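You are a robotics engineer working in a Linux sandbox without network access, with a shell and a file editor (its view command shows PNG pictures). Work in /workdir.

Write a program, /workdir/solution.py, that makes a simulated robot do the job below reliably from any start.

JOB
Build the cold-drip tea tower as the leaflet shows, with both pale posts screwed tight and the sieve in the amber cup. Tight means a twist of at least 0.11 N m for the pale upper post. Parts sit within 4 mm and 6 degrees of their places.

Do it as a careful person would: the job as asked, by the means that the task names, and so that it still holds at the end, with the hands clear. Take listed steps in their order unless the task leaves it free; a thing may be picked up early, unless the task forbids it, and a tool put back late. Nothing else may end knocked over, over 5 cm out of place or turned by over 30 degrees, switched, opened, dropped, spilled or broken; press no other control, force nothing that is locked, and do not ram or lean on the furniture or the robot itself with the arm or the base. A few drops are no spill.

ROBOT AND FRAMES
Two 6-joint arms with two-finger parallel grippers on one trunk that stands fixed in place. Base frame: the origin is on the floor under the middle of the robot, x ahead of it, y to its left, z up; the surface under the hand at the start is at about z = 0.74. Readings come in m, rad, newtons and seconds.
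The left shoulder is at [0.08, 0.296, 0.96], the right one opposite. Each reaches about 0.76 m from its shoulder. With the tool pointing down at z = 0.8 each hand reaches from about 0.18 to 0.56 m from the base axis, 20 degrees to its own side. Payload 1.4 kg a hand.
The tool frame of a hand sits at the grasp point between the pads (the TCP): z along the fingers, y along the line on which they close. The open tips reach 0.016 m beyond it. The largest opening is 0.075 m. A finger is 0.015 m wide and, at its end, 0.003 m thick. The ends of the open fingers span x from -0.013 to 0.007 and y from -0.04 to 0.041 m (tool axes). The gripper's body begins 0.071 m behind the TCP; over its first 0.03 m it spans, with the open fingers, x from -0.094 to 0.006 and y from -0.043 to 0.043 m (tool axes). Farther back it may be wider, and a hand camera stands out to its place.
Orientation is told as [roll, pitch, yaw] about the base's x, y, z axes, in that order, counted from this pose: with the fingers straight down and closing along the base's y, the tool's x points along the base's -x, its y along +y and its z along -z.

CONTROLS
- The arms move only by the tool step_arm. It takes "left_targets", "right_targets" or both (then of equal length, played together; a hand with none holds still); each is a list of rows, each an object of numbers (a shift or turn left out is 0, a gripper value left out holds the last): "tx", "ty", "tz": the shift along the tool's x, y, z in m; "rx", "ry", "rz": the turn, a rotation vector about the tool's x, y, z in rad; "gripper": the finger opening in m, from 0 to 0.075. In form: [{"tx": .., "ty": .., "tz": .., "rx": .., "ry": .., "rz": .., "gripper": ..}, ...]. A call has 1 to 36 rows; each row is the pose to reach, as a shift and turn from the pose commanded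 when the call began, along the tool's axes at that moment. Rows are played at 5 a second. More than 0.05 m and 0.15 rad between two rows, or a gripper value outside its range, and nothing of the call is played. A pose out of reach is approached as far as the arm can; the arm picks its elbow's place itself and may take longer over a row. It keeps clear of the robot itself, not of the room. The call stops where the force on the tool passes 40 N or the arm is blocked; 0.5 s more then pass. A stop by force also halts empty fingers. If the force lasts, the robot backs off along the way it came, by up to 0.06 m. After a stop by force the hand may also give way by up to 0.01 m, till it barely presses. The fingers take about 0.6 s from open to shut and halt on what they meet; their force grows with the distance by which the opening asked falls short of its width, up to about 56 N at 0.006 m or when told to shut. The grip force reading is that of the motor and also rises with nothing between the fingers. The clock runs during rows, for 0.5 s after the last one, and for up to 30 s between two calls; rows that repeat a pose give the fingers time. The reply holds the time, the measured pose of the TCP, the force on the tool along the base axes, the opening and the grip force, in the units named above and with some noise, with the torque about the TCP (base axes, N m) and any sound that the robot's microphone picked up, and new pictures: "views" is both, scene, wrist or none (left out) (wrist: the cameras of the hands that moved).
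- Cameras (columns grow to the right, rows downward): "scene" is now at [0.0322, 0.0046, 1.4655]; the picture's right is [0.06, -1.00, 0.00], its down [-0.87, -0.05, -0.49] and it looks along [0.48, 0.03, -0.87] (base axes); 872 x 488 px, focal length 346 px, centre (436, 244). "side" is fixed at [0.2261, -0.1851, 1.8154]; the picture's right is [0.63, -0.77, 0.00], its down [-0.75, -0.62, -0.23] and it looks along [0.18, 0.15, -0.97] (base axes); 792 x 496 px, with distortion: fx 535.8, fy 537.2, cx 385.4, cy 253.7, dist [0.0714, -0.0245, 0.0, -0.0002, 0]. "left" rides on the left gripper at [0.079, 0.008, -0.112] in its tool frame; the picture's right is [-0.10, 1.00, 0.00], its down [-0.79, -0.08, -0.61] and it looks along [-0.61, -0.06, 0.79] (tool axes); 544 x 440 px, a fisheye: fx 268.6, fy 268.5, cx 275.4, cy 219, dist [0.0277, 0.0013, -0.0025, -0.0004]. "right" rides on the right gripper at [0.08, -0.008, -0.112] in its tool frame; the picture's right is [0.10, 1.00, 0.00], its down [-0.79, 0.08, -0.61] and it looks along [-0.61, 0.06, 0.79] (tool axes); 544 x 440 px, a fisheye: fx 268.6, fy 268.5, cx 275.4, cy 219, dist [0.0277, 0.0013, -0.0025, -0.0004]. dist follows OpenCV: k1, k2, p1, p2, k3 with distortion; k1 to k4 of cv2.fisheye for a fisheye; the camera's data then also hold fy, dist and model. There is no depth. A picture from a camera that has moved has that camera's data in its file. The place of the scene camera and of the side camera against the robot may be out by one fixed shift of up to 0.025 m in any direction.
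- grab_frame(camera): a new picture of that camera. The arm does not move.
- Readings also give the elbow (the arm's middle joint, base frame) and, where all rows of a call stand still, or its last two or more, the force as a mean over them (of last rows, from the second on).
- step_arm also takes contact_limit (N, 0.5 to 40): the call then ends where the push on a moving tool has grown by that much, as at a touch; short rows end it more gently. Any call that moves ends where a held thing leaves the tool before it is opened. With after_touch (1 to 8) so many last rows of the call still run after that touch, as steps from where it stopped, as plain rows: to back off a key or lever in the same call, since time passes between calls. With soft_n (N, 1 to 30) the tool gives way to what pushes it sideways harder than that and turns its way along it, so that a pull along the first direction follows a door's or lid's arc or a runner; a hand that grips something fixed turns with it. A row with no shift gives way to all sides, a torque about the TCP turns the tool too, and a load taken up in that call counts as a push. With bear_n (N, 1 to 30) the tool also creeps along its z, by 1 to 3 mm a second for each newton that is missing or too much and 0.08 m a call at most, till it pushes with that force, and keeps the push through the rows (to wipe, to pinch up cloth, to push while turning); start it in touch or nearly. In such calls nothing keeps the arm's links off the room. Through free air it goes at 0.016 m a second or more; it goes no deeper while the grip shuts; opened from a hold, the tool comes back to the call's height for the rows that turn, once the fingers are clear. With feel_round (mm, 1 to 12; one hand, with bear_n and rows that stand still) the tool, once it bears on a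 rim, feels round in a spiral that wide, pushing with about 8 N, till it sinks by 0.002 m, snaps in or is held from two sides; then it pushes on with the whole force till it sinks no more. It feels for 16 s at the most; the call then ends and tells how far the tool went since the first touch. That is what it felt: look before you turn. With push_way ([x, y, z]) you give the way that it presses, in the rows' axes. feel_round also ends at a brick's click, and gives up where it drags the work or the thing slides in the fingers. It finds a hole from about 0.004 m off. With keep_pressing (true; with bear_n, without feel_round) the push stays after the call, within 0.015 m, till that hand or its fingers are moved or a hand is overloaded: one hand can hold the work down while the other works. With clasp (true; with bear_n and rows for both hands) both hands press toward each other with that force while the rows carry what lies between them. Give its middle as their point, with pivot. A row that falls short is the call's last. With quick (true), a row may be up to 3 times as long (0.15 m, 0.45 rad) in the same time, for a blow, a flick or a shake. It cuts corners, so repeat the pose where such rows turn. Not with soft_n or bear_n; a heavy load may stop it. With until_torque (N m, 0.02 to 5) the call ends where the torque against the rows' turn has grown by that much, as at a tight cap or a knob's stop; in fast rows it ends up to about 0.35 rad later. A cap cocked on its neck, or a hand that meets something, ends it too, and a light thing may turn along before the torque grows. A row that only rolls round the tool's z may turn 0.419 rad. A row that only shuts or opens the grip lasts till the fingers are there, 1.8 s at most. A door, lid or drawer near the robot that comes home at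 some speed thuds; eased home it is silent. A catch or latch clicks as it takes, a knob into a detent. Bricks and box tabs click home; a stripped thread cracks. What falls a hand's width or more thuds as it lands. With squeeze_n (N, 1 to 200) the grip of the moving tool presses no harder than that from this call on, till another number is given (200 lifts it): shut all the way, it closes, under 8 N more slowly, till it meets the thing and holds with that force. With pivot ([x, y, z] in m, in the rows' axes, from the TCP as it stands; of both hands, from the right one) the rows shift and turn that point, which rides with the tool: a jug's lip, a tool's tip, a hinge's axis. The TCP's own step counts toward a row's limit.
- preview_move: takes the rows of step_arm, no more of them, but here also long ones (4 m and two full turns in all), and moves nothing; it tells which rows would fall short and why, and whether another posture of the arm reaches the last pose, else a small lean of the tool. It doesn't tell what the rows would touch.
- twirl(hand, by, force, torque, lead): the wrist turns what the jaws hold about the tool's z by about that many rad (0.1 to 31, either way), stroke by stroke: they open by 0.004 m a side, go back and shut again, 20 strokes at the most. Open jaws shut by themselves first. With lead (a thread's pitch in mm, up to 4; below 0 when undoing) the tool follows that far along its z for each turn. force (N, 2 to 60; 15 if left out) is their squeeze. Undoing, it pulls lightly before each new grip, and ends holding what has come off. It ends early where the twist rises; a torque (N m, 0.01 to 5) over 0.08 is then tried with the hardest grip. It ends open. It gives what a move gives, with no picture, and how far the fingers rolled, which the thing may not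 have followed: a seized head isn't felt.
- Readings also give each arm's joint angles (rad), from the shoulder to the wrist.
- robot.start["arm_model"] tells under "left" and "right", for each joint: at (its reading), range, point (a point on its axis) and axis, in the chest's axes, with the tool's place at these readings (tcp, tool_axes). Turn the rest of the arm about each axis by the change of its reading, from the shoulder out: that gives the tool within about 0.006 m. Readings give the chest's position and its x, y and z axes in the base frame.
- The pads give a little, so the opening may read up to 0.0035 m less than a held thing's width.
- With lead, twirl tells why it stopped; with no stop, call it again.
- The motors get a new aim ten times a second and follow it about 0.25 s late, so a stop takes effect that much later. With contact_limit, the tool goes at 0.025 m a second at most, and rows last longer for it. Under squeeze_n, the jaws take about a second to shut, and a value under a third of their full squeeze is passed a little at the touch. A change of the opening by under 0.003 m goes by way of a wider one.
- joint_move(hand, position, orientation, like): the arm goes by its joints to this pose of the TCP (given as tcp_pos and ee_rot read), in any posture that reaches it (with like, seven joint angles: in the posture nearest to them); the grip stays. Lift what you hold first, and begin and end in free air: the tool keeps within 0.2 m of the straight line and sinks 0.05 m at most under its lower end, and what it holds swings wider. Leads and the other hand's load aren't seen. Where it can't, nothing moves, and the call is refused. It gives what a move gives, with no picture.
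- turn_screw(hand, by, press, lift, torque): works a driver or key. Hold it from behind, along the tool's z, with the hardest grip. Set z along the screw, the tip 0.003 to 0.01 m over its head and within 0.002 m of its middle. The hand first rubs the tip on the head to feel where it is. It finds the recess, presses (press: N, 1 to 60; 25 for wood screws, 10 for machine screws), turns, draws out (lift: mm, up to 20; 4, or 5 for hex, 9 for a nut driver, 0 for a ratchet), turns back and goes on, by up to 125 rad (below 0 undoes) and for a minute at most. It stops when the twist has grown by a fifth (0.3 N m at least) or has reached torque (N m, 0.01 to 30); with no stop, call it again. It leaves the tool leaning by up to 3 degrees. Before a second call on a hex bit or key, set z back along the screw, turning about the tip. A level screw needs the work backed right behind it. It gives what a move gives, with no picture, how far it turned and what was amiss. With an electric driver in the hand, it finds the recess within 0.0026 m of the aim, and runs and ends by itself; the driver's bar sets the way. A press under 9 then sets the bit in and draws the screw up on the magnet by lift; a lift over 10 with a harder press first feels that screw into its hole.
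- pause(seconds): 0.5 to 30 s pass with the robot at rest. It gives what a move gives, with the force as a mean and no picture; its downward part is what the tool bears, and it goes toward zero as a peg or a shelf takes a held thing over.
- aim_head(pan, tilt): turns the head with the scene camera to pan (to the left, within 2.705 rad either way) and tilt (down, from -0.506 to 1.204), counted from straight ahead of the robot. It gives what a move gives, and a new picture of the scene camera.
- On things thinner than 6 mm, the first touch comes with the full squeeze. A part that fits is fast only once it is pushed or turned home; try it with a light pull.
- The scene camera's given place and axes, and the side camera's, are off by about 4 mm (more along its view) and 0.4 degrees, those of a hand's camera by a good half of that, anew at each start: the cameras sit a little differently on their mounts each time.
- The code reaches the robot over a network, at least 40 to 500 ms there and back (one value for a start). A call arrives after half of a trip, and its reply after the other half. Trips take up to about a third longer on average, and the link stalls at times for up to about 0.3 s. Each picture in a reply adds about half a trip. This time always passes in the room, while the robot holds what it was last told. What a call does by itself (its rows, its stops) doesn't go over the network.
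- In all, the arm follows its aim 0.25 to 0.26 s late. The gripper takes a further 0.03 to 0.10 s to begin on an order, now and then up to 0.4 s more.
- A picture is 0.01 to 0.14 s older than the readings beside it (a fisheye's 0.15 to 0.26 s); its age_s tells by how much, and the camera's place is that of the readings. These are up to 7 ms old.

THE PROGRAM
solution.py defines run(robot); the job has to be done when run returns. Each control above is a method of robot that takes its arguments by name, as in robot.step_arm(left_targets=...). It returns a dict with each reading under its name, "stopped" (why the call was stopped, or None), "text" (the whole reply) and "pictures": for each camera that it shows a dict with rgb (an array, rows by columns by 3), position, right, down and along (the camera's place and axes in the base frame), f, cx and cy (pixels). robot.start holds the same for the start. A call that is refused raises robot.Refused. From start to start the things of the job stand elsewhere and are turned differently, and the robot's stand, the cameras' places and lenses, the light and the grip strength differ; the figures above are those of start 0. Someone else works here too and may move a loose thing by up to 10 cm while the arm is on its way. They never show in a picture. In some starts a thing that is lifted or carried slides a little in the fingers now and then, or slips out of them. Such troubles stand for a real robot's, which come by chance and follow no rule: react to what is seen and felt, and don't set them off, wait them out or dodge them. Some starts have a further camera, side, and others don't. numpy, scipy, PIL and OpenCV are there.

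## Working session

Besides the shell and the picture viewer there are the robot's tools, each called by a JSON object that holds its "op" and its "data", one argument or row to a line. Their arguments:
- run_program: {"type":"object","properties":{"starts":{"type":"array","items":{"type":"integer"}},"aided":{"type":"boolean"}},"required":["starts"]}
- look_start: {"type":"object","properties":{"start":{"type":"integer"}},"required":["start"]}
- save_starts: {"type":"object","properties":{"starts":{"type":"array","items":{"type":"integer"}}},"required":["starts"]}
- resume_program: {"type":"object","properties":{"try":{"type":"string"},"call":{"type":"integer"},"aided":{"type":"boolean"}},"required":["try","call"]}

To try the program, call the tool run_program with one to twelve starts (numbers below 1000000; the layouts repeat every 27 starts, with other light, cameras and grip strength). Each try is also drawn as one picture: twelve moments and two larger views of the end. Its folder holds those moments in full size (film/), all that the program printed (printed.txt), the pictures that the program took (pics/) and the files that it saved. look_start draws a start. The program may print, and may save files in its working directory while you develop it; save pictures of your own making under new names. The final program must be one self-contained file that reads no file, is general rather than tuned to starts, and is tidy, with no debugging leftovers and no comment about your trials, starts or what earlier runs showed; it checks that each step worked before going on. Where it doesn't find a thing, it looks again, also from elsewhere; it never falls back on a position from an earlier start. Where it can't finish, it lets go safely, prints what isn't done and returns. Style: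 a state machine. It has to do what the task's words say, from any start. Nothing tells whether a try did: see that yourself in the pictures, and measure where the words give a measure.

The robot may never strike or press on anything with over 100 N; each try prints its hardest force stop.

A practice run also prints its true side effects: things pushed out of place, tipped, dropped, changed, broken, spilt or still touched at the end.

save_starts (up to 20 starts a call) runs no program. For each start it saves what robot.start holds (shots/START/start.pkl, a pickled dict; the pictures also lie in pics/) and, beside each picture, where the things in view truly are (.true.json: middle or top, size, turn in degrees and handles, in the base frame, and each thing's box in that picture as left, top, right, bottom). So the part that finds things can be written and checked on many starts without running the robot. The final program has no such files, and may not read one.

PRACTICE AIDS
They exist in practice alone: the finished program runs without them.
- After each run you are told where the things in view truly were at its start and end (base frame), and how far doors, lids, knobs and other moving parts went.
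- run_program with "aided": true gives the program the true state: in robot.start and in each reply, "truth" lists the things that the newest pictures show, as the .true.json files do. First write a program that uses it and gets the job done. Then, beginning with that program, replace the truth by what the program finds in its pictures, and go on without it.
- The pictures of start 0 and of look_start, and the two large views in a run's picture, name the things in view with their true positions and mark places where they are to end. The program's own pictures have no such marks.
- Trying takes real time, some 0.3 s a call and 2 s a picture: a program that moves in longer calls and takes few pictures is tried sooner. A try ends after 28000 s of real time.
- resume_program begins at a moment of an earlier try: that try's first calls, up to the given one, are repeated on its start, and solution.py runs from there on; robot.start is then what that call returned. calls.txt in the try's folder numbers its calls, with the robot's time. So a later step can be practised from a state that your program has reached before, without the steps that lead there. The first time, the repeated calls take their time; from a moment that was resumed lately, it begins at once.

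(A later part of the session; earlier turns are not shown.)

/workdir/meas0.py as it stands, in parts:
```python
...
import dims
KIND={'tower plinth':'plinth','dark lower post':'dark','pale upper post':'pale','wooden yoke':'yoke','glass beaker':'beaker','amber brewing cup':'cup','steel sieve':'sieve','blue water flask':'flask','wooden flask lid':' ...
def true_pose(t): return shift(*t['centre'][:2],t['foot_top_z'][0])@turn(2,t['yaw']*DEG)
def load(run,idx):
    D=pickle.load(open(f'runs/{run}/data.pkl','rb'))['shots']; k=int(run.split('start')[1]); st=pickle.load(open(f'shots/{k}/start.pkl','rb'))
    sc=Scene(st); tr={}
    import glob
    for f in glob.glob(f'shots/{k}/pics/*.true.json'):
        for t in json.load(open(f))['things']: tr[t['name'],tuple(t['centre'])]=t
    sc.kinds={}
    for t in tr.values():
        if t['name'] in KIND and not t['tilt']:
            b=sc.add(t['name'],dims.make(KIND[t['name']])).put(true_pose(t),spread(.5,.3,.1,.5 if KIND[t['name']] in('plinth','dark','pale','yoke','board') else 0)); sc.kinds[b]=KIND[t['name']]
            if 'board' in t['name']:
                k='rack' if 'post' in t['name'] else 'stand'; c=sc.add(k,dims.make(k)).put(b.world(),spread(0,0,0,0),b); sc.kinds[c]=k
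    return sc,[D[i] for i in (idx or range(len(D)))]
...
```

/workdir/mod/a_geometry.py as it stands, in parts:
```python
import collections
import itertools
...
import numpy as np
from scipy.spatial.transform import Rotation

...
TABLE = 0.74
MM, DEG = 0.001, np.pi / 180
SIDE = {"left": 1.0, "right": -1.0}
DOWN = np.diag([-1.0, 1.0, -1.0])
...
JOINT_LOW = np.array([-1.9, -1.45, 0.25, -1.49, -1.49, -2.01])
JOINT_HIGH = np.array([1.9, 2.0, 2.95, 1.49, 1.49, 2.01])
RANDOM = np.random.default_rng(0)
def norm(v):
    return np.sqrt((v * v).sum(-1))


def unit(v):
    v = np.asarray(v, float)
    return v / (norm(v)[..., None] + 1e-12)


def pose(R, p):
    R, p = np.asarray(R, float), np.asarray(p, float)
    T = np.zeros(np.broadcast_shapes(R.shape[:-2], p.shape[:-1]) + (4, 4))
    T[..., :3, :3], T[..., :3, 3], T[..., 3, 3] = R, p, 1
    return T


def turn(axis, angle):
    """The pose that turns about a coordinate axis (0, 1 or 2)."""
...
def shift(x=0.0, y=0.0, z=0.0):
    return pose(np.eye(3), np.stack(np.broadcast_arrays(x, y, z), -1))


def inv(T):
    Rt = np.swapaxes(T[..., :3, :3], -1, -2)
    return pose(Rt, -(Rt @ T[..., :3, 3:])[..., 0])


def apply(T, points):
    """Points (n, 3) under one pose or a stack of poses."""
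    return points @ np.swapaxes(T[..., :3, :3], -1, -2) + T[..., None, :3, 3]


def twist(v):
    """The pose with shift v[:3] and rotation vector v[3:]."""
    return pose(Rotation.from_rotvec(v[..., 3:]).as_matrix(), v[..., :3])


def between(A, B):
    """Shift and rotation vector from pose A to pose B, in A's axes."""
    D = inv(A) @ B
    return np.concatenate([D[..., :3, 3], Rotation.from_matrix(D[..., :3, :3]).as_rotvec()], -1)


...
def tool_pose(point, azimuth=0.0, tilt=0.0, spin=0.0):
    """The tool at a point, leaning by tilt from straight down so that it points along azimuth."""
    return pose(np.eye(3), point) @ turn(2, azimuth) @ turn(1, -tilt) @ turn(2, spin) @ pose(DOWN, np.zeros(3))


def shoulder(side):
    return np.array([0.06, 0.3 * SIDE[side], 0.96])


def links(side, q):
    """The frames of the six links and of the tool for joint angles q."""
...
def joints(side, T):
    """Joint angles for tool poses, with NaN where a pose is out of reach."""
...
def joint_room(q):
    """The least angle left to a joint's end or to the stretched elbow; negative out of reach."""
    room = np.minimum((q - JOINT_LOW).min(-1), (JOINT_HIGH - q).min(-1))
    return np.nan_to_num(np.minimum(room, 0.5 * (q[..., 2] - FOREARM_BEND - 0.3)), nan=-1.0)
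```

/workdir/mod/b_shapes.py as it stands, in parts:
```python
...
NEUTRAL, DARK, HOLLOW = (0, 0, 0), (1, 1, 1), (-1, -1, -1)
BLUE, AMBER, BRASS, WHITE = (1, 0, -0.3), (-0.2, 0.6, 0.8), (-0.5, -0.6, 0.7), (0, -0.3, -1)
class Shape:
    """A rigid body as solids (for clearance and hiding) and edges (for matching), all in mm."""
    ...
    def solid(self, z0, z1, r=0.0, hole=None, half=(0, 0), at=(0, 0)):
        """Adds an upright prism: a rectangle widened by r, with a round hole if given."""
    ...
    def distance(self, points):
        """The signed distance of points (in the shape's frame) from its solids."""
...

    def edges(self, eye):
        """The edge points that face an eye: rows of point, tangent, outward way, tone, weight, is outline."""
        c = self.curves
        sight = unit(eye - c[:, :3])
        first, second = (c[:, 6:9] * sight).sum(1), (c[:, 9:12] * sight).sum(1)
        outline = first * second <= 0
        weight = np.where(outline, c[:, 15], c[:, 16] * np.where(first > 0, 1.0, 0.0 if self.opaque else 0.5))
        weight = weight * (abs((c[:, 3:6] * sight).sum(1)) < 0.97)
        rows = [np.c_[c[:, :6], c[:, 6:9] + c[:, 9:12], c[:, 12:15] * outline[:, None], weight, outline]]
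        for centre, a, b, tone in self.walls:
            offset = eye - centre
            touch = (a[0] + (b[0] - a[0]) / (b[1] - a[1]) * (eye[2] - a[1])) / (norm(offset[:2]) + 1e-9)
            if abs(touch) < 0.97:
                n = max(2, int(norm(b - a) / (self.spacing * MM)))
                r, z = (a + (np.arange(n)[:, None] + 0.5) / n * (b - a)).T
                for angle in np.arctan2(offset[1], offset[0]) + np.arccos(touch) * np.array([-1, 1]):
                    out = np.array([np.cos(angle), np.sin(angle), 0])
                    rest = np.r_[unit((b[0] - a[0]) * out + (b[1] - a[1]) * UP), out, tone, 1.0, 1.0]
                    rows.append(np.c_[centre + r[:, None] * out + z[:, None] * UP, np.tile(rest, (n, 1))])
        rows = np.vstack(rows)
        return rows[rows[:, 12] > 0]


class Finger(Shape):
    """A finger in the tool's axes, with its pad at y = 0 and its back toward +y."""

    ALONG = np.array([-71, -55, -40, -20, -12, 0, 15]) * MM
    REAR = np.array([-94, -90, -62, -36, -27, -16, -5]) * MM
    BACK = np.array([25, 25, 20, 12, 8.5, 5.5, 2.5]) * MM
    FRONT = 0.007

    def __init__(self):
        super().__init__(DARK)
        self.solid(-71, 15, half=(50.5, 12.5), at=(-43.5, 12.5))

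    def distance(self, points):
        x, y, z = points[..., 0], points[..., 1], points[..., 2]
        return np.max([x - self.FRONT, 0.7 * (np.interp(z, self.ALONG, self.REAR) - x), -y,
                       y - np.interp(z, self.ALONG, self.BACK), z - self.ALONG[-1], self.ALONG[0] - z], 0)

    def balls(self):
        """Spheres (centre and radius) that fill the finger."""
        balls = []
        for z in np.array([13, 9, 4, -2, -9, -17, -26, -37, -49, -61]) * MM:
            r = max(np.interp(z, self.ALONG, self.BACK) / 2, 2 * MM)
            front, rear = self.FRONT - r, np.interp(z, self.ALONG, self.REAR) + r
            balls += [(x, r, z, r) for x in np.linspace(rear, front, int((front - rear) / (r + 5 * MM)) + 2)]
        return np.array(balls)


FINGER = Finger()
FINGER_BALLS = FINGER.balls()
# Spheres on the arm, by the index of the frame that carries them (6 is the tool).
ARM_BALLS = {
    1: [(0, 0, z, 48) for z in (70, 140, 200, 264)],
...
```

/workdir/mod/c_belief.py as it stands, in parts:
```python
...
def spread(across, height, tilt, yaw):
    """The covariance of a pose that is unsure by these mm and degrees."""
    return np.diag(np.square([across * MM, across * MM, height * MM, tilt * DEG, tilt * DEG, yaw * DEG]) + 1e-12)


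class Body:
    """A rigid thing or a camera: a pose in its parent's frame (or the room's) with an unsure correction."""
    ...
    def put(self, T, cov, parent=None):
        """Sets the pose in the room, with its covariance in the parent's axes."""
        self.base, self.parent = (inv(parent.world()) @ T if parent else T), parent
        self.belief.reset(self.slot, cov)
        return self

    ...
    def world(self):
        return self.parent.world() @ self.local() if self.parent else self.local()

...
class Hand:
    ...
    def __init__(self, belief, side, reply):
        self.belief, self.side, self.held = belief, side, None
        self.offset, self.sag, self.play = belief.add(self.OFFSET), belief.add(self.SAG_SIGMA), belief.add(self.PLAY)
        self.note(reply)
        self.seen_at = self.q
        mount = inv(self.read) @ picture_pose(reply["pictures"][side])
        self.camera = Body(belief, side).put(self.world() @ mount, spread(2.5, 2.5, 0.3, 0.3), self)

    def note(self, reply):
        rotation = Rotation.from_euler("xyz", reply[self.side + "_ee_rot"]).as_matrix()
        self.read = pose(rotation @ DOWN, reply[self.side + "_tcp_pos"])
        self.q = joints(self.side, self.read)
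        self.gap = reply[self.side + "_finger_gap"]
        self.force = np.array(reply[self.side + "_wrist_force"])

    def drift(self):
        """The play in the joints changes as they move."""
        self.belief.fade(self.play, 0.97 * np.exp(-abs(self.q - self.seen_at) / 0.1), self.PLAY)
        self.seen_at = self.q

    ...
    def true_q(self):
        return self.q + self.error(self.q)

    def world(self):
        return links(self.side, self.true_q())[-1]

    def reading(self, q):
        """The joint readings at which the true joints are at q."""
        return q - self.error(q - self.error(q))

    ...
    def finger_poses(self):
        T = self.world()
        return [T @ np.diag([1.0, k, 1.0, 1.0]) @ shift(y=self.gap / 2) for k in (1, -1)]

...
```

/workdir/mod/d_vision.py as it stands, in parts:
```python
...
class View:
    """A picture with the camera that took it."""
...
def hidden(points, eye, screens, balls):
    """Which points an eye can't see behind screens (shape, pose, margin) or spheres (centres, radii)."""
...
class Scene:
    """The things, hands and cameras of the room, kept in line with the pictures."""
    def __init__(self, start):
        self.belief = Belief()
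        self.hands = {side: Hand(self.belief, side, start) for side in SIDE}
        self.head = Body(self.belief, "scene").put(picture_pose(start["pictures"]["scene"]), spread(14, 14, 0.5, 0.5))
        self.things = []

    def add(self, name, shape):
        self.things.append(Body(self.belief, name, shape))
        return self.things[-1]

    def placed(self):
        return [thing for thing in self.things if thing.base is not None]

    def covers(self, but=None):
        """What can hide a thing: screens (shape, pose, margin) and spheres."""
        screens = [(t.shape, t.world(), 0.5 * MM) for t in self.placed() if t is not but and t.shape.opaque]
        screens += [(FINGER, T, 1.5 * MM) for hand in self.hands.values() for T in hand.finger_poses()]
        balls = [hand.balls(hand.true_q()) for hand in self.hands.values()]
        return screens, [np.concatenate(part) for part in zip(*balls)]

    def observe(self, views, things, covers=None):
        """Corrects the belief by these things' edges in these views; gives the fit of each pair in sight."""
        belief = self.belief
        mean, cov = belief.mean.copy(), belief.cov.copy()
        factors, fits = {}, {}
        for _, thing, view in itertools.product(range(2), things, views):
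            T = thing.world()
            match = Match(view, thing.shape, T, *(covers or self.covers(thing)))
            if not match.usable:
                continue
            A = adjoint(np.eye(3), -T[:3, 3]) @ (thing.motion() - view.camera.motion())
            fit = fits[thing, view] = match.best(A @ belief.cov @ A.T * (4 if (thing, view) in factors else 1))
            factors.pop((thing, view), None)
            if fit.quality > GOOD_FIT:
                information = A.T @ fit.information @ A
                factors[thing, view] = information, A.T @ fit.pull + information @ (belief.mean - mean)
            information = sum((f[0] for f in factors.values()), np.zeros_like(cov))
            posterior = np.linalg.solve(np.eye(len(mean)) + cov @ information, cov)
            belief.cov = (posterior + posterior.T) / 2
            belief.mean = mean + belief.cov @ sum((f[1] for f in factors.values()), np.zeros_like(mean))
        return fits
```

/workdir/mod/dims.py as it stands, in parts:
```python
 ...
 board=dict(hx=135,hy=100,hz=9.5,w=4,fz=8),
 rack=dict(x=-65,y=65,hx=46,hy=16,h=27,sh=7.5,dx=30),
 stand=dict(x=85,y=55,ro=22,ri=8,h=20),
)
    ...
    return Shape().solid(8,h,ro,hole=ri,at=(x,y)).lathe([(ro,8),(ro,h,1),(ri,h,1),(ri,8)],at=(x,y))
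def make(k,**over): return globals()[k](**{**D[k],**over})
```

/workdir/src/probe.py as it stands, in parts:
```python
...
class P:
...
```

View /workdir/tmp/m.png

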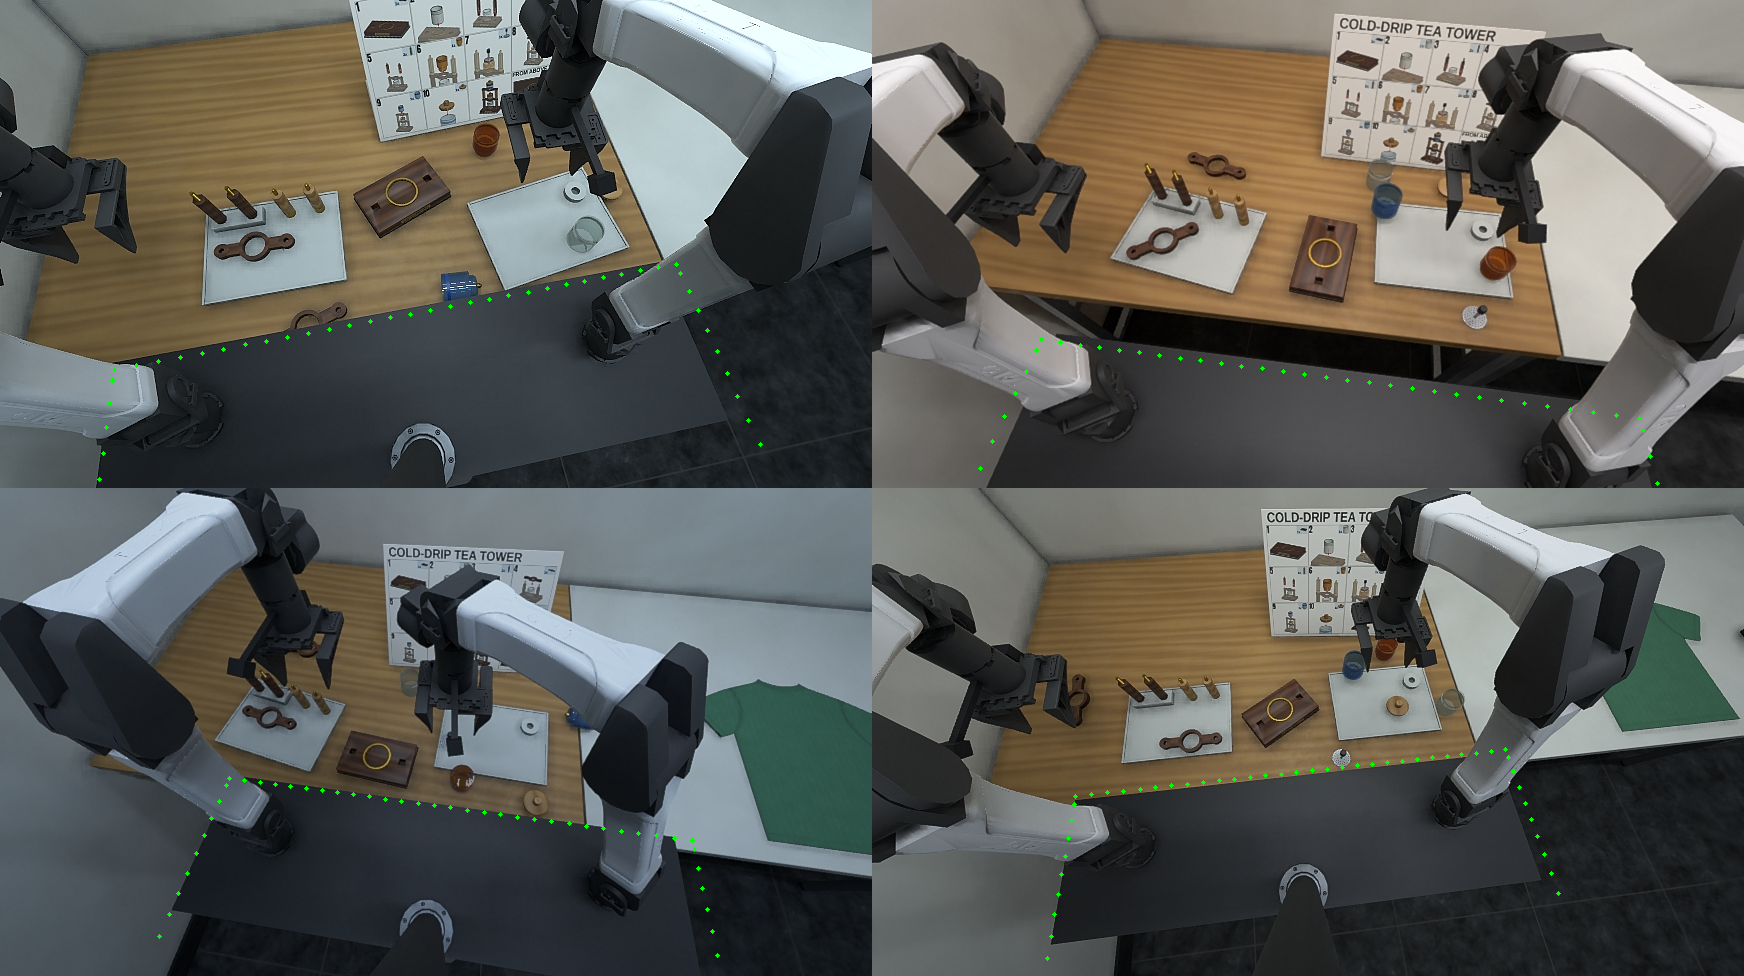

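View /workdir/tmp/m2.png

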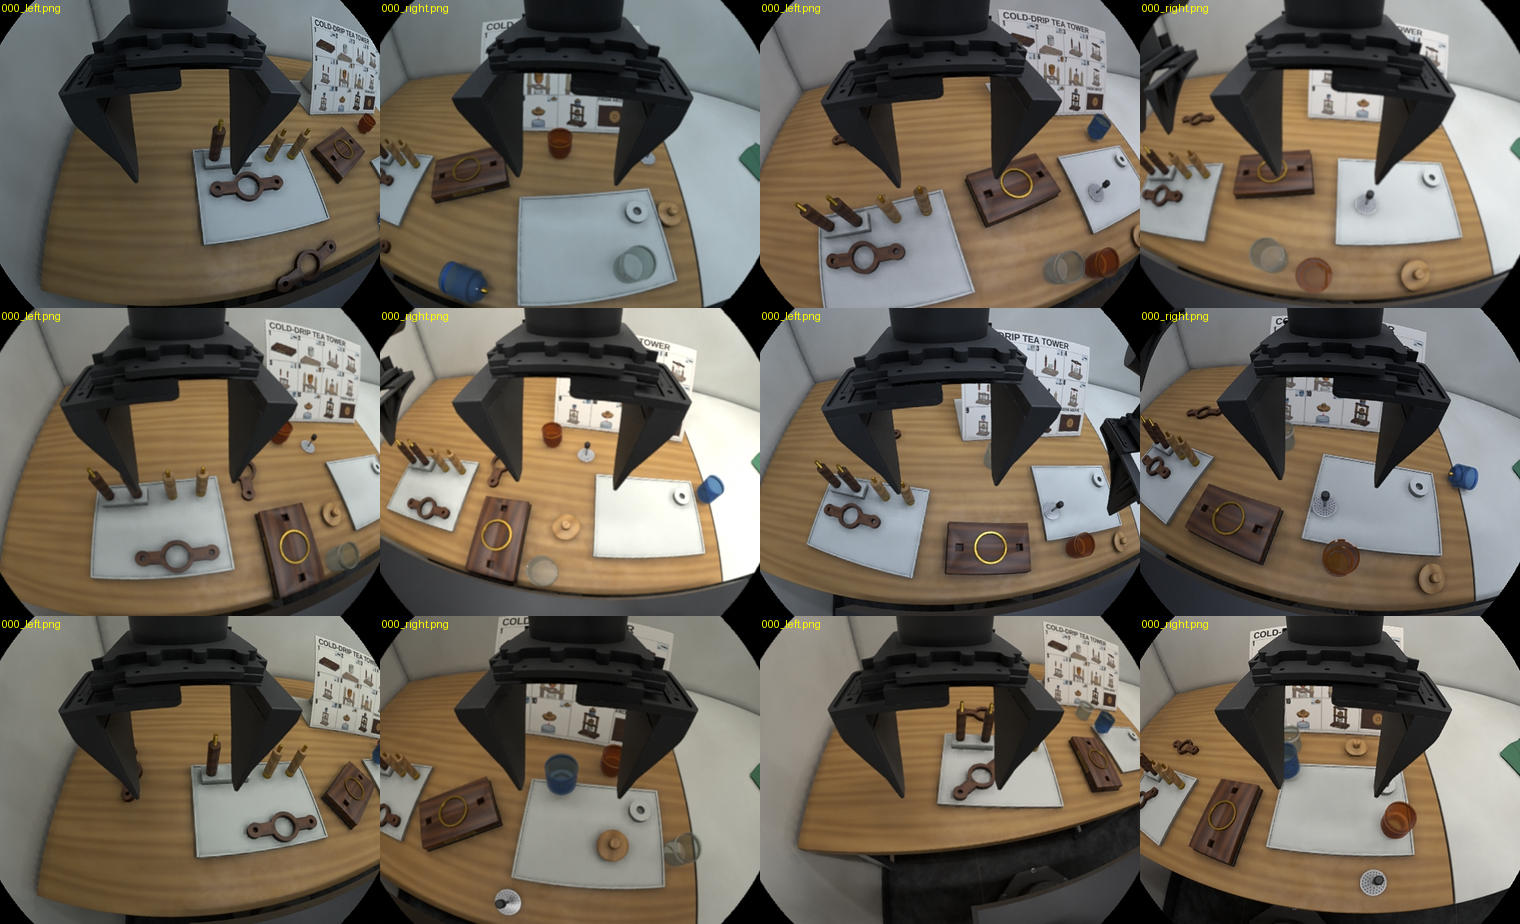

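```bash
cd /workdir
python3 - <<'E'
p='/workdir/mod/b_shapes.py'; s=open(p).read()
s=s.replace('''    ALONG = np.array([-71, -55, -40, -20, -12, 0, 15]) * MM
    REAR = np.array([-94, -90, -62, -36, -27, -16, -5]) * MM
    BACK = np.array([25, 25, 20, 12, 8.5, 5.5, 2.5]) * MM
    FRONT = 0.007
''','''    ALONG = np.array([-71, -55, -40, -20, -13, 0, 14.5]) * MM
    REAR = np.array([-94, -90, -61, -35, -27, -15, -4]) * MM
    BACK = np.array([24, 24, 18, 9.6, 6.7, 4.4, 2.2]) * MM
    FRONT = 0.0075
''')
s=s.replace('''        super().__init__(DARK)
        self.solid(-71, 15, half=(50.5, 12.5), at=(-43.5, 12.5))
''','''        super().__init__(DARK, opaque=False)
        self.solid(-71, 15, half=(51, 12.5), at=(-43.5, 12))
        self.line((7.5, 21.3, -48), (7.5, 6.7, -13), ((1, 0, 0), (-1, 0.01, 0)))
        self.line((7.5, 6.7, -13), (7.5, 2.3, 12), ((1, 0, 0), (-1, 0.01, 0)))
        self.line((7.5, 0.6, 13.3), (7.5, 1.5, 13.3), ((1, 0, 0), (0, 0, 1)), outline=2.0)
        self.line((-34.5, 0.9, -20), (-14.5, -0.8, 0), ((0, -1, 0), (0, 0.99, 0)))
        self.line((-14.5, -0.8, 0), (-5, -0.5, 12), ((0, -1, 0), (0, 0.99, 0)))
''')
s=s.replace("np.array([13, 9, 4,","np.array([13.5, 9, 4,")
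s=s.replace('''    def edges(self, eye):''','''    def balls(self):
        """Spheres (centre and radius) that stand in for the shape while it is carried."""
        axes = [np.arange(a + 2 * MM, b, 2 * MM) for a, b in zip(self.low, self.high)]
        points = np.stack(np.meshgrid(*axes), -1).reshape(-1, 3)
        depth = -self.distance(points)
        points, depth, balls = points[depth > 0], depth[depth > 0], []
        while len(points):
            k = depth.argmax()
            balls.append((*points[k], depth[k] + MM))
            far = norm(points - points[k]) > depth[k] + 8 * MM
            points, depth = points[far], depth[far]
        return np.array(balls)

    def edges(self, eye):''')
s=s.replace('''        """Spheres (centre and radius) that fill the finger."""\n''','')
open(p,'w').write(s)
p='/workdir/mod/dims.py'; s=open(p).read()
s=s.replace("def make(k","""def leaflet(hx,y0,y1,z0,h):
    s=Shape(NEUTRAL,spacing=8)
    for k in range(8):
        f=y0+(y1-y0)*k/8; s.solid(h*k/8,h*(k+1)/8,half=(hx,(96-f)/2),at=(0,(96+f)/2))
    s.opaque=False
    n=unit((0,-(h-z0),y1-y0)); P=[(-hx,y0,z0),(hx,y0,z0),(hx,y1,h),(-hx,y1,h)]
    for a,b in zip(P,P[1:]+P[:1]):
        o=unit(np.cross(np.subtract(b,a),n)); s.line(a,b,(n+.02*o,-n+.02*o),tone=WHITE)
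    return s
def make(k""").replace(" stand=dict(x=85,y=55,ro=22,ri=8,h=20),"," stand=dict(x=90,y=50,ro=22,ri=8,h=20),\n leaflet=dict(hx=210,y0=-94,y1=0,z0=2,h=265),").replace("rack=dict(x=-65,y=65,hx=46,hy=16","rack=dict(x=-65,y=65,hx=50,hy=16")
open(p,'w').write(s)
E
cat > mod/e_plan.py <<'E'
from d_vision import *

# ---------------------------------------------------------------- keeping clear of things

FAR = 0.04
PLATE = Shape().solid(860, 895, half=(130, 405), at=(32, 0)).solid(0, 895, half=(100, 200))
PLATE.solid(895, 1500, 35, at=(-50, 0))


class Space:
    """What one arm, with its opening and its load, has to keep clear of."""

    def __init__(self, scene, hand, gap, load=None, ignore=(), extra=()):
        """The load is (shape, pose in the tool); extra lists further obstacles as (shape, pose)."""
        self.hand, self.gap, self.wall = hand, gap, scene.wall
        self.solids = [(t.shape, t.world()) for t in scene.placed() if t not in ignore and t is not hand.held]
        self.solids += [(PLATE, np.eye(4)), *extra]
        other = scene.other(hand)
        self.others = other.balls(other.true_q(), other.gap)
        self.load = load or (hand.held and (hand.held.shape, hand.held.local()))

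    def spheres(self, q):
        centres, radii = self.hand.balls(q, self.gap)
        if self.load:
            shape, T = self.load
            carried = apply(links(self.hand.side, q)[-1] @ T, shape.spheres[:, :3])
            centres, radii = np.concatenate([centres, carried], -2), np.r_[radii, shape.spheres[:, 3]]
        return centres, radii

    def gaps(self, centres, radii):
        """The distance of each sphere from the nearest obstacle, up to FAR."""
        points, radii = centres.reshape(-1, 3), np.broadcast_to(radii, centres.shape[:-1]).ravel()
        least = np.minimum(np.minimum(points[:, 2] - TABLE, self.wall - points[:, 1]) - radii, FAR)
        reach = radii + FAR
        for shape, T in self.solids:
            local = (points - T[:3, 3]) @ T[:3, :3]
            outside = np.maximum(shape.low - local, local - shape.high)
            near = np.flatnonzero(np.maximum(np.maximum(outside[:, 0], outside[:, 1]), outside[:, 2]) < reach)
            if len(near):
                least[near] = np.minimum(least[near], shape.distance(local[near]) - radii[near])
        others, sizes = self.others
        inside = (points > (others - sizes[:, None]).min(0) - 0.1) & (points < (others + sizes[:, None]).max(0) + 0.1)
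        for near in np.array_split(np.flatnonzero(inside.all(1)), len(points) // 20000 + 1):
            apart = (cdist(points[near], others) - sizes).min(1) - radii[near]
            least[near] = np.minimum(least[near], apart - 0.008)
        return least.reshape(centres.shape[:-1])

    def clearance(self, q):
        return self.gaps(*self.spheres(q)).min(-1)

    def route(self, goal, margin=0.018):
        """Joint positions from where the arm is to the goal, with clear straight legs between; or None."""
        start = self.hand.true_q()
        share = RANDOM.choice([0, 0, 1, 1, 0.25, 0.5, 0.75], (500, 1))
        vias = start + share * (goal - start)
        detour = RANDOM.normal([0, -0.25, 0.1, 0, 0, 0], [0.3, 0.35, 0.35, 0.15, 0.2, 0.4], (500, 6))
        detour[:, 3] -= detour[:, 1] + detour[:, 2]
        vias = np.clip(vias + detour * RANDOM.uniform(0.1, 1.6, (500, 1)), JOINT_LOW + 0.06, JOINT_HIGH - 0.06)
        vias = vias[joint_room(vias) > 0.05]
        nodes = np.vstack([start, goal, vias[self.clearance(vias) > margin + 0.004][:160]])
        ends = self.gaps(*self.spheres(nodes[:2]))
        where = np.c_[links(self.hand.side, nodes)[-1][:, :3, 3], 0.12 * nodes]
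        cost = cdist(where, where) + 0.05
        checked = set()
        for _ in range(400):
            previous = dijkstra(cost, indices=1, return_predecessors=True)[1]
            if previous[0] < 0:
                break
            path = [0]
            while path[-1] != 1:
                path.append(previous[path[-1]])
            for leg in zip(path, path[1:]):
                if leg not in checked and not self.leg_clear(nodes[list(leg)], nodes[:2], ends, margin):
                    cost[leg] = cost[leg[::-1]] = np.inf
                    break
                checked.add(leg)
            else:
                return nodes[path]
        return self.route(goal, margin / 2) if margin > 0.006 else None

    def leg_clear(self, leg, tips, ends, margin):
        """Whether a leg keeps the margin; near the route's tips it need only be as clear as they are."""
        q = np.linspace(*leg, int(abs(leg[1] - leg[0]) @ [0.7, 0.7, 0.5, 0.25, 0.2, 0.12] / 0.02) + 3)
        eased = ends[:, None] - 1.5 * MM + 0.08 * norm(q - tips[:, None])[..., None]
        return (self.gaps(*self.spheres(q)) > np.minimum(eased.min(0), margin)).all()
E
sed -i 's/^from scipy.spatial.transform import Rotation/from scipy.sparse.csgraph import dijkstra\nfrom scipy.spatial.distance import cdist\nfrom scipy.spatial.transform import Rotation/; s/^import collections/import collections\nimport functools/' mod/a_geometry.py
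python3 - <<'E'
p='/workdir/mod/b_shapes.py'; s=open(p).read()
s=s.replace("    def balls(self):\n        \"\"\"Spheres (centre","    @functools.cached_property\n    def spheres(self):\n        \"\"\"Spheres (centre").replace("    def balls(self):","    @functools.cached_property\n    def spheres(self):").replace("FINGER_BALLS = FINGER.balls()\n","")
open(p,'w').write(s)
p='/workdir/mod/c_belief.py'; s=open(p).read()
s=s.replace("FINGER_BALLS","FINGER.spheres")
s=s.replace("        self.seen_at = self.q\n        mount","        self.seen_at, self.aim = self.q, self.read\n        mount")
open(p,'w').write(s)
p='/workdir/mod/d_vision.py'; s=open(p).read()
s=s.replace("        self.things = []\n","        self.things, self.wall = [], 0.72\n\n    def other(self, hand):\n        return next(h for h in self.hands.values() if h is not hand)\n")
open(p,'w').write(s)
E
cat > mod/f_motion.py <<'E'
from e_plan import *

# ---------------------------------------------------------------- moving and looking

OPEN = 0.075
ROW_KEYS = ("tx", "ty", "tz", "rx", "ry", "rz")


class Trouble(Exception):
    """A step did not go as it should."""


class Arms:
    """Moves the hands to true poses in the room and takes pictures."""

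    def __init__(self, robot, scene):
        self.robot, self.scene, self.reply = robot, scene, robot.start

    def call(self, control, **arguments):
        try:
            self.reply = getattr(self.robot, control)(**arguments)
        except self.robot.Refused as refusal:
            raise Trouble(f"a move was refused ({refusal})") from None
        for hand in self.scene.hands.values():
            hand.note(self.reply)
        return self.reply

    def play(self, hand, aims, gap=None, **options):
        """Plays poses (as they are to read) as rows; gives why that stopped early, or None."""
        for first in range(0, len(aims), 36):
            part = np.array(aims[first:first + 36])
            rows = [dict(zip(ROW_KEYS, map(float, row))) for row in between(hand.aim, part)]
            rows = rows if gap is None else [dict(row, gripper=float(gap)) for row in rows]
            reply = self.call("step_arm", **{hand.side + "_targets": rows}, **options)
            stopped = reply["stopped"] or next((key for key in reply if "out of reach" in key), None)
            hand.aim = hand.read if stopped else part[-1]
            if stopped:
                return stopped
        return None

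    def aim_for(self, hand, T):
        q = joints(hand.side, T)
        if np.isnan(q).any():
            raise Trouble("a pose is out of reach")
        return links(hand.side, hand.reading(q))[-1]

    def line(self, hand, T, step=0.012, gap=None, **options):
        """Goes straight to a true pose; gives why that stopped early, or None."""
        way = between(hand.aim, self.aim_for(hand, T))
        n = int(max(norm(way[:3]) / step, norm(way[3:]) / 0.1)) + 1
        return self.play(hand, hand.aim @ twist(np.arange(1, n + 1)[:, None] / n * way), gap, **options)

    def settle(self, hand, within=0.5 * MM, tries=4):
        """Adds to the command until the readings have come to the aim."""
        for _ in range(tries):
            miss = between(hand.read, hand.aim)
            if norm(miss[:3]) + 0.05 * norm(miss[3:]) < within:
                break
            aim, hand.aim = hand.aim, hand.read
            self.play(hand, [aim])

    def travel(self, hand, q, gap=None):
        """Goes to true joint angles by a route that is clear of everything."""
        route = Space(self.scene, hand, max(gap or 0, hand.gap)).route(q)
        if route is None:
            raise Trouble("no clear way")
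        route = hand.reading(route)
        route[0] = np.where(np.isnan(joints(hand.side, hand.aim)), route[0], joints(hand.side, hand.aim))
        aims = []
        for a, b in zip(route, route[1:]):
            poses = links(hand.side, np.linspace(a, b, 20))[-1]
            strides = between(poses[:-1], poses[1:])
            n = int(19 * max(norm(strides[:, :3]).max() / 0.04, norm(strides[:, 3:]).max() / 0.135)) + 1
            shares = np.r_[0.4 / n, (np.arange(1, n) + 0.0) / n, 1 - 0.4 / n, 1]
            aims += list(links(hand.side, a + shares[:, None] * (b - a))[-1])
        stopped = self.play(hand, aims, gap)
        if stopped:
            raise Trouble(f"a move was cut short ({stopped})")

    def grip(self, hand, gap, squeeze=None):
        return self.play(hand, [hand.aim], gap, **({"squeeze_n": squeeze} if squeeze else {}))

    def views(self, cameras):
        """New pictures from these cameras, with the arms at rest."""
        self.call("pause", seconds=0.5)
        for hand in self.scene.hands.values():
            hand.drift()
        return [View(self.robot.grab_frame(camera=c.name)["pictures"][c.name], c) for c in cameras]
E
```

```text
(no output)
```

```bash
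cd /workdir; cat >> mod/e_plan.py <<'E'

    def rate(self, poses):
        """Rates sequences of tool poses (k, n, 4, 4): 0 is roomy, less is cramped, minus infinity impossible."""
        q = joints(self.hand.side, poses)
        room = np.minimum(joint_room(q), joint_room(self.hand.reading(q))).min(1)
        rating = np.full(len(poses), -np.inf)
        able = np.flatnonzero(room > 0.01)
        if len(able):
            centres, radii = self.hand.balls(q[able], self.gap)
            gaps = self.gaps(centres, radii).min(1)
            finger = np.arange(len(radii)) >= len(radii) - 2 * len(FINGER.spheres)
            cramp = np.exp(-gaps / np.where(finger, 3 * MM, 8 * MM))
            cost = np.exp(-room[able] / 0.12) + 0.08 * cramp[:, finger].sum(1) + 2 * cramp[:, ~finger].max(1)
            rating[able] = np.where((gaps > np.where(finger, 1 * MM, 4 * MM)).all(1), -cost, -np.inf)
        return rating


BACK_OFF = 0.06


def access(scene, hand, part, T, grasps, gap, rise):
    """Rates grasps (tool poses in a part's frame) for taking the part at pose T or leaving it there."""
    tools = T @ grasps
    coming = tools[:, None] @ shift(z=np.linspace(-BACK_OFF, 0, 5))
    rating = Space(scene, hand, gap, ignore=[part], extra=[(part.shape, T)]).rate(coming)
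    able = np.isfinite(rating)
    rising = shift(z=np.array([0.5, 1]) * rise) @ tools[able, None]
    rating[able] += 0.5 * Space(scene, hand, gap - 0.01, ignore=[part]).rate(rising)
    return rating


def viewpoints(scene, hand, points, merit, distance=(0.13, 0.24), extra=(), count=4000):
    """Joint angles from which a hand's camera sees the points well, best first.

    merit rates the directions from the points to the camera; extra lists spheres to keep clear of.
    """
    target, mount = points.mean(0), hand.camera.local()
    toward = target - shoulder(hand.side)
    tools = tool_pose(np.zeros(3), np.arctan2(toward[1], toward[0]) + RANDOM.uniform(-1.4, 1.4, count),
                      RANDOM.uniform(-0.3, 1.7, count), RANDOM.uniform(-1.9, 1.9, count))
    rays = unit(np.c_[RANDOM.uniform(-0.5, 0.5, count), RANDOM.uniform(-0.55, -0.1, count), np.ones(count)])
    cameras, far = tools @ mount, RANDOM.uniform(*distance, count)
    ways = -(cameras[:, :3, :3] @ rays[..., None])[..., 0]
    tools[:, :3, 3] = target + far[:, None] * ways - cameras[:, :3, 3]
    q = joints(hand.side, tools)
    value = merit(ways) - 2 * far - 0.05 * norm(q - hand.q)
    order = np.flatnonzero(joint_room(q) > 0.1)
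    order = order[np.argsort(-value[order])][:500]
    space = Space(scene, hand, hand.gap)
    space.others = [np.concatenate(part) for part in zip(space.others, *extra)]
    order = order[space.clearance(q[order]) > 0.02][:40]
    screens, balls = scene.covers(hands=[scene.other(hand)])
    for k in order:
        camera = tools[k] @ mount
        own = [(FINGER, tools[k] @ inv(hand.world()) @ T, 3 * MM) for T in hand.finger_poses()]
        spheres = [np.concatenate(part) for part in zip(balls, hand.balls(q[k]))]
        sight = unit(apply(inv(camera), points))
        seen = (sight[:, 2] > 0.6) & (abs(sight[:, 1]) < 0.68) & ~hidden(points, camera[:3, 3], screens + own, spheres)
        value[k] += 3 * seen.mean()
    return q[order[np.argsort(-value[order])]]
E
python3 - <<'E'
p='/workdir/mod/d_vision.py'; s=open(p).read()
s=s.replace('''    def covers(self, but=None):''','''    def covers(self, but=None, hands=None):''')
s=s.replace('''        screens += [(FINGER, T, 1.5 * MM) for hand in self.hands.values() for T in hand.finger_poses()]
        balls = [hand.balls(hand.true_q()) for hand in self.hands.values()]
        return screens,''','''        hands = hands or self.hands.values()
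        screens += [(PLATE, np.eye(4), 0.0)] + [(FINGER, T, 1.5 * MM) for hand in hands for T in hand.finger_poses()]
        balls = [hand.balls(hand.true_q()) for hand in hands]
        return screens,''')
s=s.replace('''    def observe(self,''','''    def find_mount(self, hand, view):
        """Corrects where a hand's camera sits by the outlines of its open fingers."""
        self.pads = getattr(self, "pads", None) or [Body(self.belief, "finger", FINGER) for _ in range(2)]
        for pad, T in zip(self.pads, hand.finger_poses()):
            pad.put(T, spread(0.1, 0.1, 0, 0), hand)
        return self.observe([view], self.pads, ([], (np.zeros((0, 3)), np.zeros(0))))

    def observe(self,''')
open(p,'w').write(s)
p='/workdir/mod/e_plan.py'; s=open(p).read()
blk='''PLATE = Shape().solid(860, 895, half=(130, 405), at=(32, 0)).solid(0, 895, half=(100, 200))
PLATE.solid(895, 1500, 35, at=(-50, 0))
'''
s=s.replace(blk,''); open(p,'w').write(s)
p='/workdir/mod/b_shapes.py'; s=open(p).read(); s+=blk; open(p,'w').write(s)
E
cat > devrun.py <<'E'
# development run support (aided start, recording)
from dev import *
from f_motion import *
import dims,glob
KIND={'tower plinth':'plinth','dark lower post':'dark','pale upper post':'pale','wooden yoke':'yoke','glass beaker':'beaker','amber brewing cup':'cup','steel sieve':'sieve','blue water flask':'flask','wooden flask lid':'lid','post board':'board','glassware board':'board','tower leaflet':'leaflet'}
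def true_pose(t): return shift(*t['centre'][:2],t['foot_top_z'][0])@turn(2,t['yaw']*DEG)
def layout(k):
    tr={}
    for f in glob.glob(f'/workdir/shots/{k%27}/pics/*.true.json'):
        for t in json.load(open(f))['things']: tr[t['name'],tuple(t['centre'])]=t
    return list(tr.values())
def aided_scene(start,k,loose=1.0):
    sc=Scene(start); L=layout(k)
    if not any('leaflet' in t['name'] for t in L):
        b=[t for t in L if t['name']=='glassware board'][0]; L.append(dict(name='tower leaflet',centre=[b['centre'][0]+.31,b['centre'][1]+.07,0],foot_top_z=[.74],yaw=-90,tilt=0))
    for t in sorted(L,key=lambda t:list(KIND).index(t['name'])):
        kind=KIND[t['name']]
        b=sc.add(kind,dims.make(kind)).put(true_pose(t),spread(.5,.2,.05,.5) if kind=='plinth' else spread(loose,.3,.1,loose if kind in('dark','pale','yoke','board') else 0))
        if kind=='board':
            c='rack' if 'post' in t['name'] else 'stand'; sc.add(c,dims.make(c)).put(b.world(),spread(0,0,0,0),b)
    return sc
def named(sc,*names): return [t for n in names for t in sc.placed() if t.name==n]
class Rec:
    """robot proxy that records replies and pictures"""
    def __init__(s,robot): s.robot=robot; s.start=robot.start; s.Refused=robot.Refused; s.log=[]; s.shots=[]; s.r=robot.start; s.tag=''
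    def __getattr__(s,name):
        def f(**kw):
            r=getattr(s.robot,name)(**kw); lite={k:v for k,v in r.items() if k not in('pictures','truth','text')}
            if name=='grab_frame': s.shots.append(dict(cam=kw['camera'],tag=s.tag,pic=r['pictures'][kw['camera']],r=s.r,n=len(s.log),truth=r.get('truth')))
            else: s.r=lite
            s.log.append((name,kw,lite)); return r
        return f
    def save(s): pickle.dump(dict(shots=s.shots,log=s.log,start=s.start),open('data.pkl','wb'))
def start_no():
    import os; return int(os.getcwd().split('start')[-1])
E
cat > exp1.py <<'E'
from devrun import *
def run(robot):
    rec=Rec(robot)
    try: work(rec)
    finally: rec.save()
def work(rec):
    sc=aided_scene(rec.start,start_no()); arms=Arms(rec,sc)
    for h,hand in sc.hands.items():
        v=View(rec.start['pictures'][h],hand.camera); sc.find_mount(hand,v); sc.observe([v],named(sc,'plinth','board','yoke'))
    for side,names in (('right',['beaker','cup','flask','lid','sieve','stand','plinth']),('left',['dark','pale','yoke','plinth'])):
        hand=sc.hands[side]; o=sc.other(hand)
        arms.travel(o,joints(o.side,tool_pose((.22,.5*SIDE[o.side],.98),.6*SIDE[o.side])))
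        for n in names:
            t=min(named(sc,n),key=lambda t:norm(t.world()[:2,3]-shoulder(side)[:2]-[.3,0])); pts=apply(t.world(),t.shape.curves[::12,:3]); used=[]
            for el in (.0,.15,.5,.9):
                t0=time.time()
                def merit(w): return -3*abs(w[:,2]-el)-sum(np.maximum((w@u)-.6,0) for u in used)
                for q in viewpoints(sc,hand,pts,merit,(.11,.2))[:4]:
                    try: arms.travel(hand,q); break
                    except Trouble as e:
                        print(n,e)
                        if 'cut' in str(e): return
                else: continue
                rec.tag=n; v,=arms.views([hand.camera]); fits=sc.observe([v],named(sc,'plinth','board','yoke'))
                d=hand.camera.world()[:3,3]-pts.mean(0); used.append(unit(d))
            print(n,np.array([u[2] for u in used]),'%.1f'%(time.time()-t0),[round(f.quality,2) for f in fits.values()],flush=True)
E
cat > solution.py <<'E'
import sys; sys.path.insert(0,'/workdir')
from exp1 import run
E
cat > fake.py <<'E'
# kinematic stand-in for the robot, to catch errors and time the planner offline
from devrun import *
class Fake:
    class Refused(Exception): pass
    def __init__(s,k):
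        s.start=pickle.load(open(f'/workdir/shots/{k}/start.pkl','rb')); s.r={a:b for a,b in s.start.items()}; s.T={h:pose(Rotation.from_euler('xyz',s.r[h+'_ee_rot']).as_matrix()@DOWN,s.r[h+'_tcp_pos']) for h in SIDE}; s.rows=0
    def step_arm(s,**kw):
        for h in SIDE:
            prev=np.eye(4)
            for row in kw.get(h+'_targets',[]):
                D=twist(np.array([row[k] for k in ROW_KEYS])); d=between(prev,D); prev=D; s.rows+=1
                assert norm(d[:3])<.05 and norm(d[3:])<.15,d
                if 'gripper' in row: s.r[h+'_finger_gap']=row['gripper']
            s.T[h]=s.T[h]@prev; s.r[h+'_tcp_pos']=s.T[h][:3,3]; s.r[h+'_ee_rot']=Rotation.from_matrix(s.T[h][:3,:3]@DOWN).as_euler('xyz')
        return dict(s.r)
    def pause(s,**kw): return dict(s.r)
    def grab_frame(s,camera): return dict(pictures={camera:dict(s.start['pictures'][camera],rgb=s.start['pictures'][camera]['rgb']*0+99)})
if __name__=='__main__':
    import importlib,os; m=importlib.import_module(sys.argv[1]); k=int(sys.argv[2]); os.makedirs(f'tmp/f_start{k}',exist_ok=True); os.chdir(f'tmp/f_start{k}')
    f=Fake(k); m.run(f); print('rows',f.rows)
E
time python3 fake.py exp1 3
```

```text
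beaker [0.12 0.17 0.5  0.9 ] 0.3 [np.float64(0.0)]
cup [0.1  0.17 0.49 0.87] 0.3 [np.float64(0.04)]
flask [0.05 0.13 0.49 0.92] 0.7 [np.float64(0.08), np.float64(0.0), np.float64(0.0), np.float64(0.0), np.float64(0.0)]
lid [0.32 0.28 0.5  0.9 ] 0.5 [np.float64(0.01)]
sieve [0.26 0.26 0.52 0.98] 0.5 [np.float64(0.0), np.float64(0.0), np.float64(0.0), np.float64(0.0)]
stand [0.17 0.24 0.55 0.89] 0.6 [np.float64(0.03), np.float64(0.0), np.float64(0.01), np.float64(0.0)]
plinth [0.26 0.25 0.49 0.92] 0.6 [np.float64(0.01), np.float64(0.0), np.float64(0.0), np.float64(0.0), np.float64(0.0)]
dark [-0.02  0.12  0.52  0.88] 0.7 [np.float64(0.07), np.float64(0.0), np.float64(0.02)]
pale [0.03 0.26 0.5  0.86] 0.6 [np.float64(0.0), np.float64(0.0), np.float64(0.0), np.float64(0.0), np.float64(0.0)]
yoke [0.35 0.2  0.51 0.85] 0.5 [np.float64(0.0), np.float64(0.0)]
plinth [0.27 0.28 0.52 0.9 ] 0.5 [np.float64(0.0), np.float64(0.0), np.float64(0.0), np.float64(0.0)]
rows 840
real	0m28.048s
user	0m42.546s
sys	0m0.764s
```

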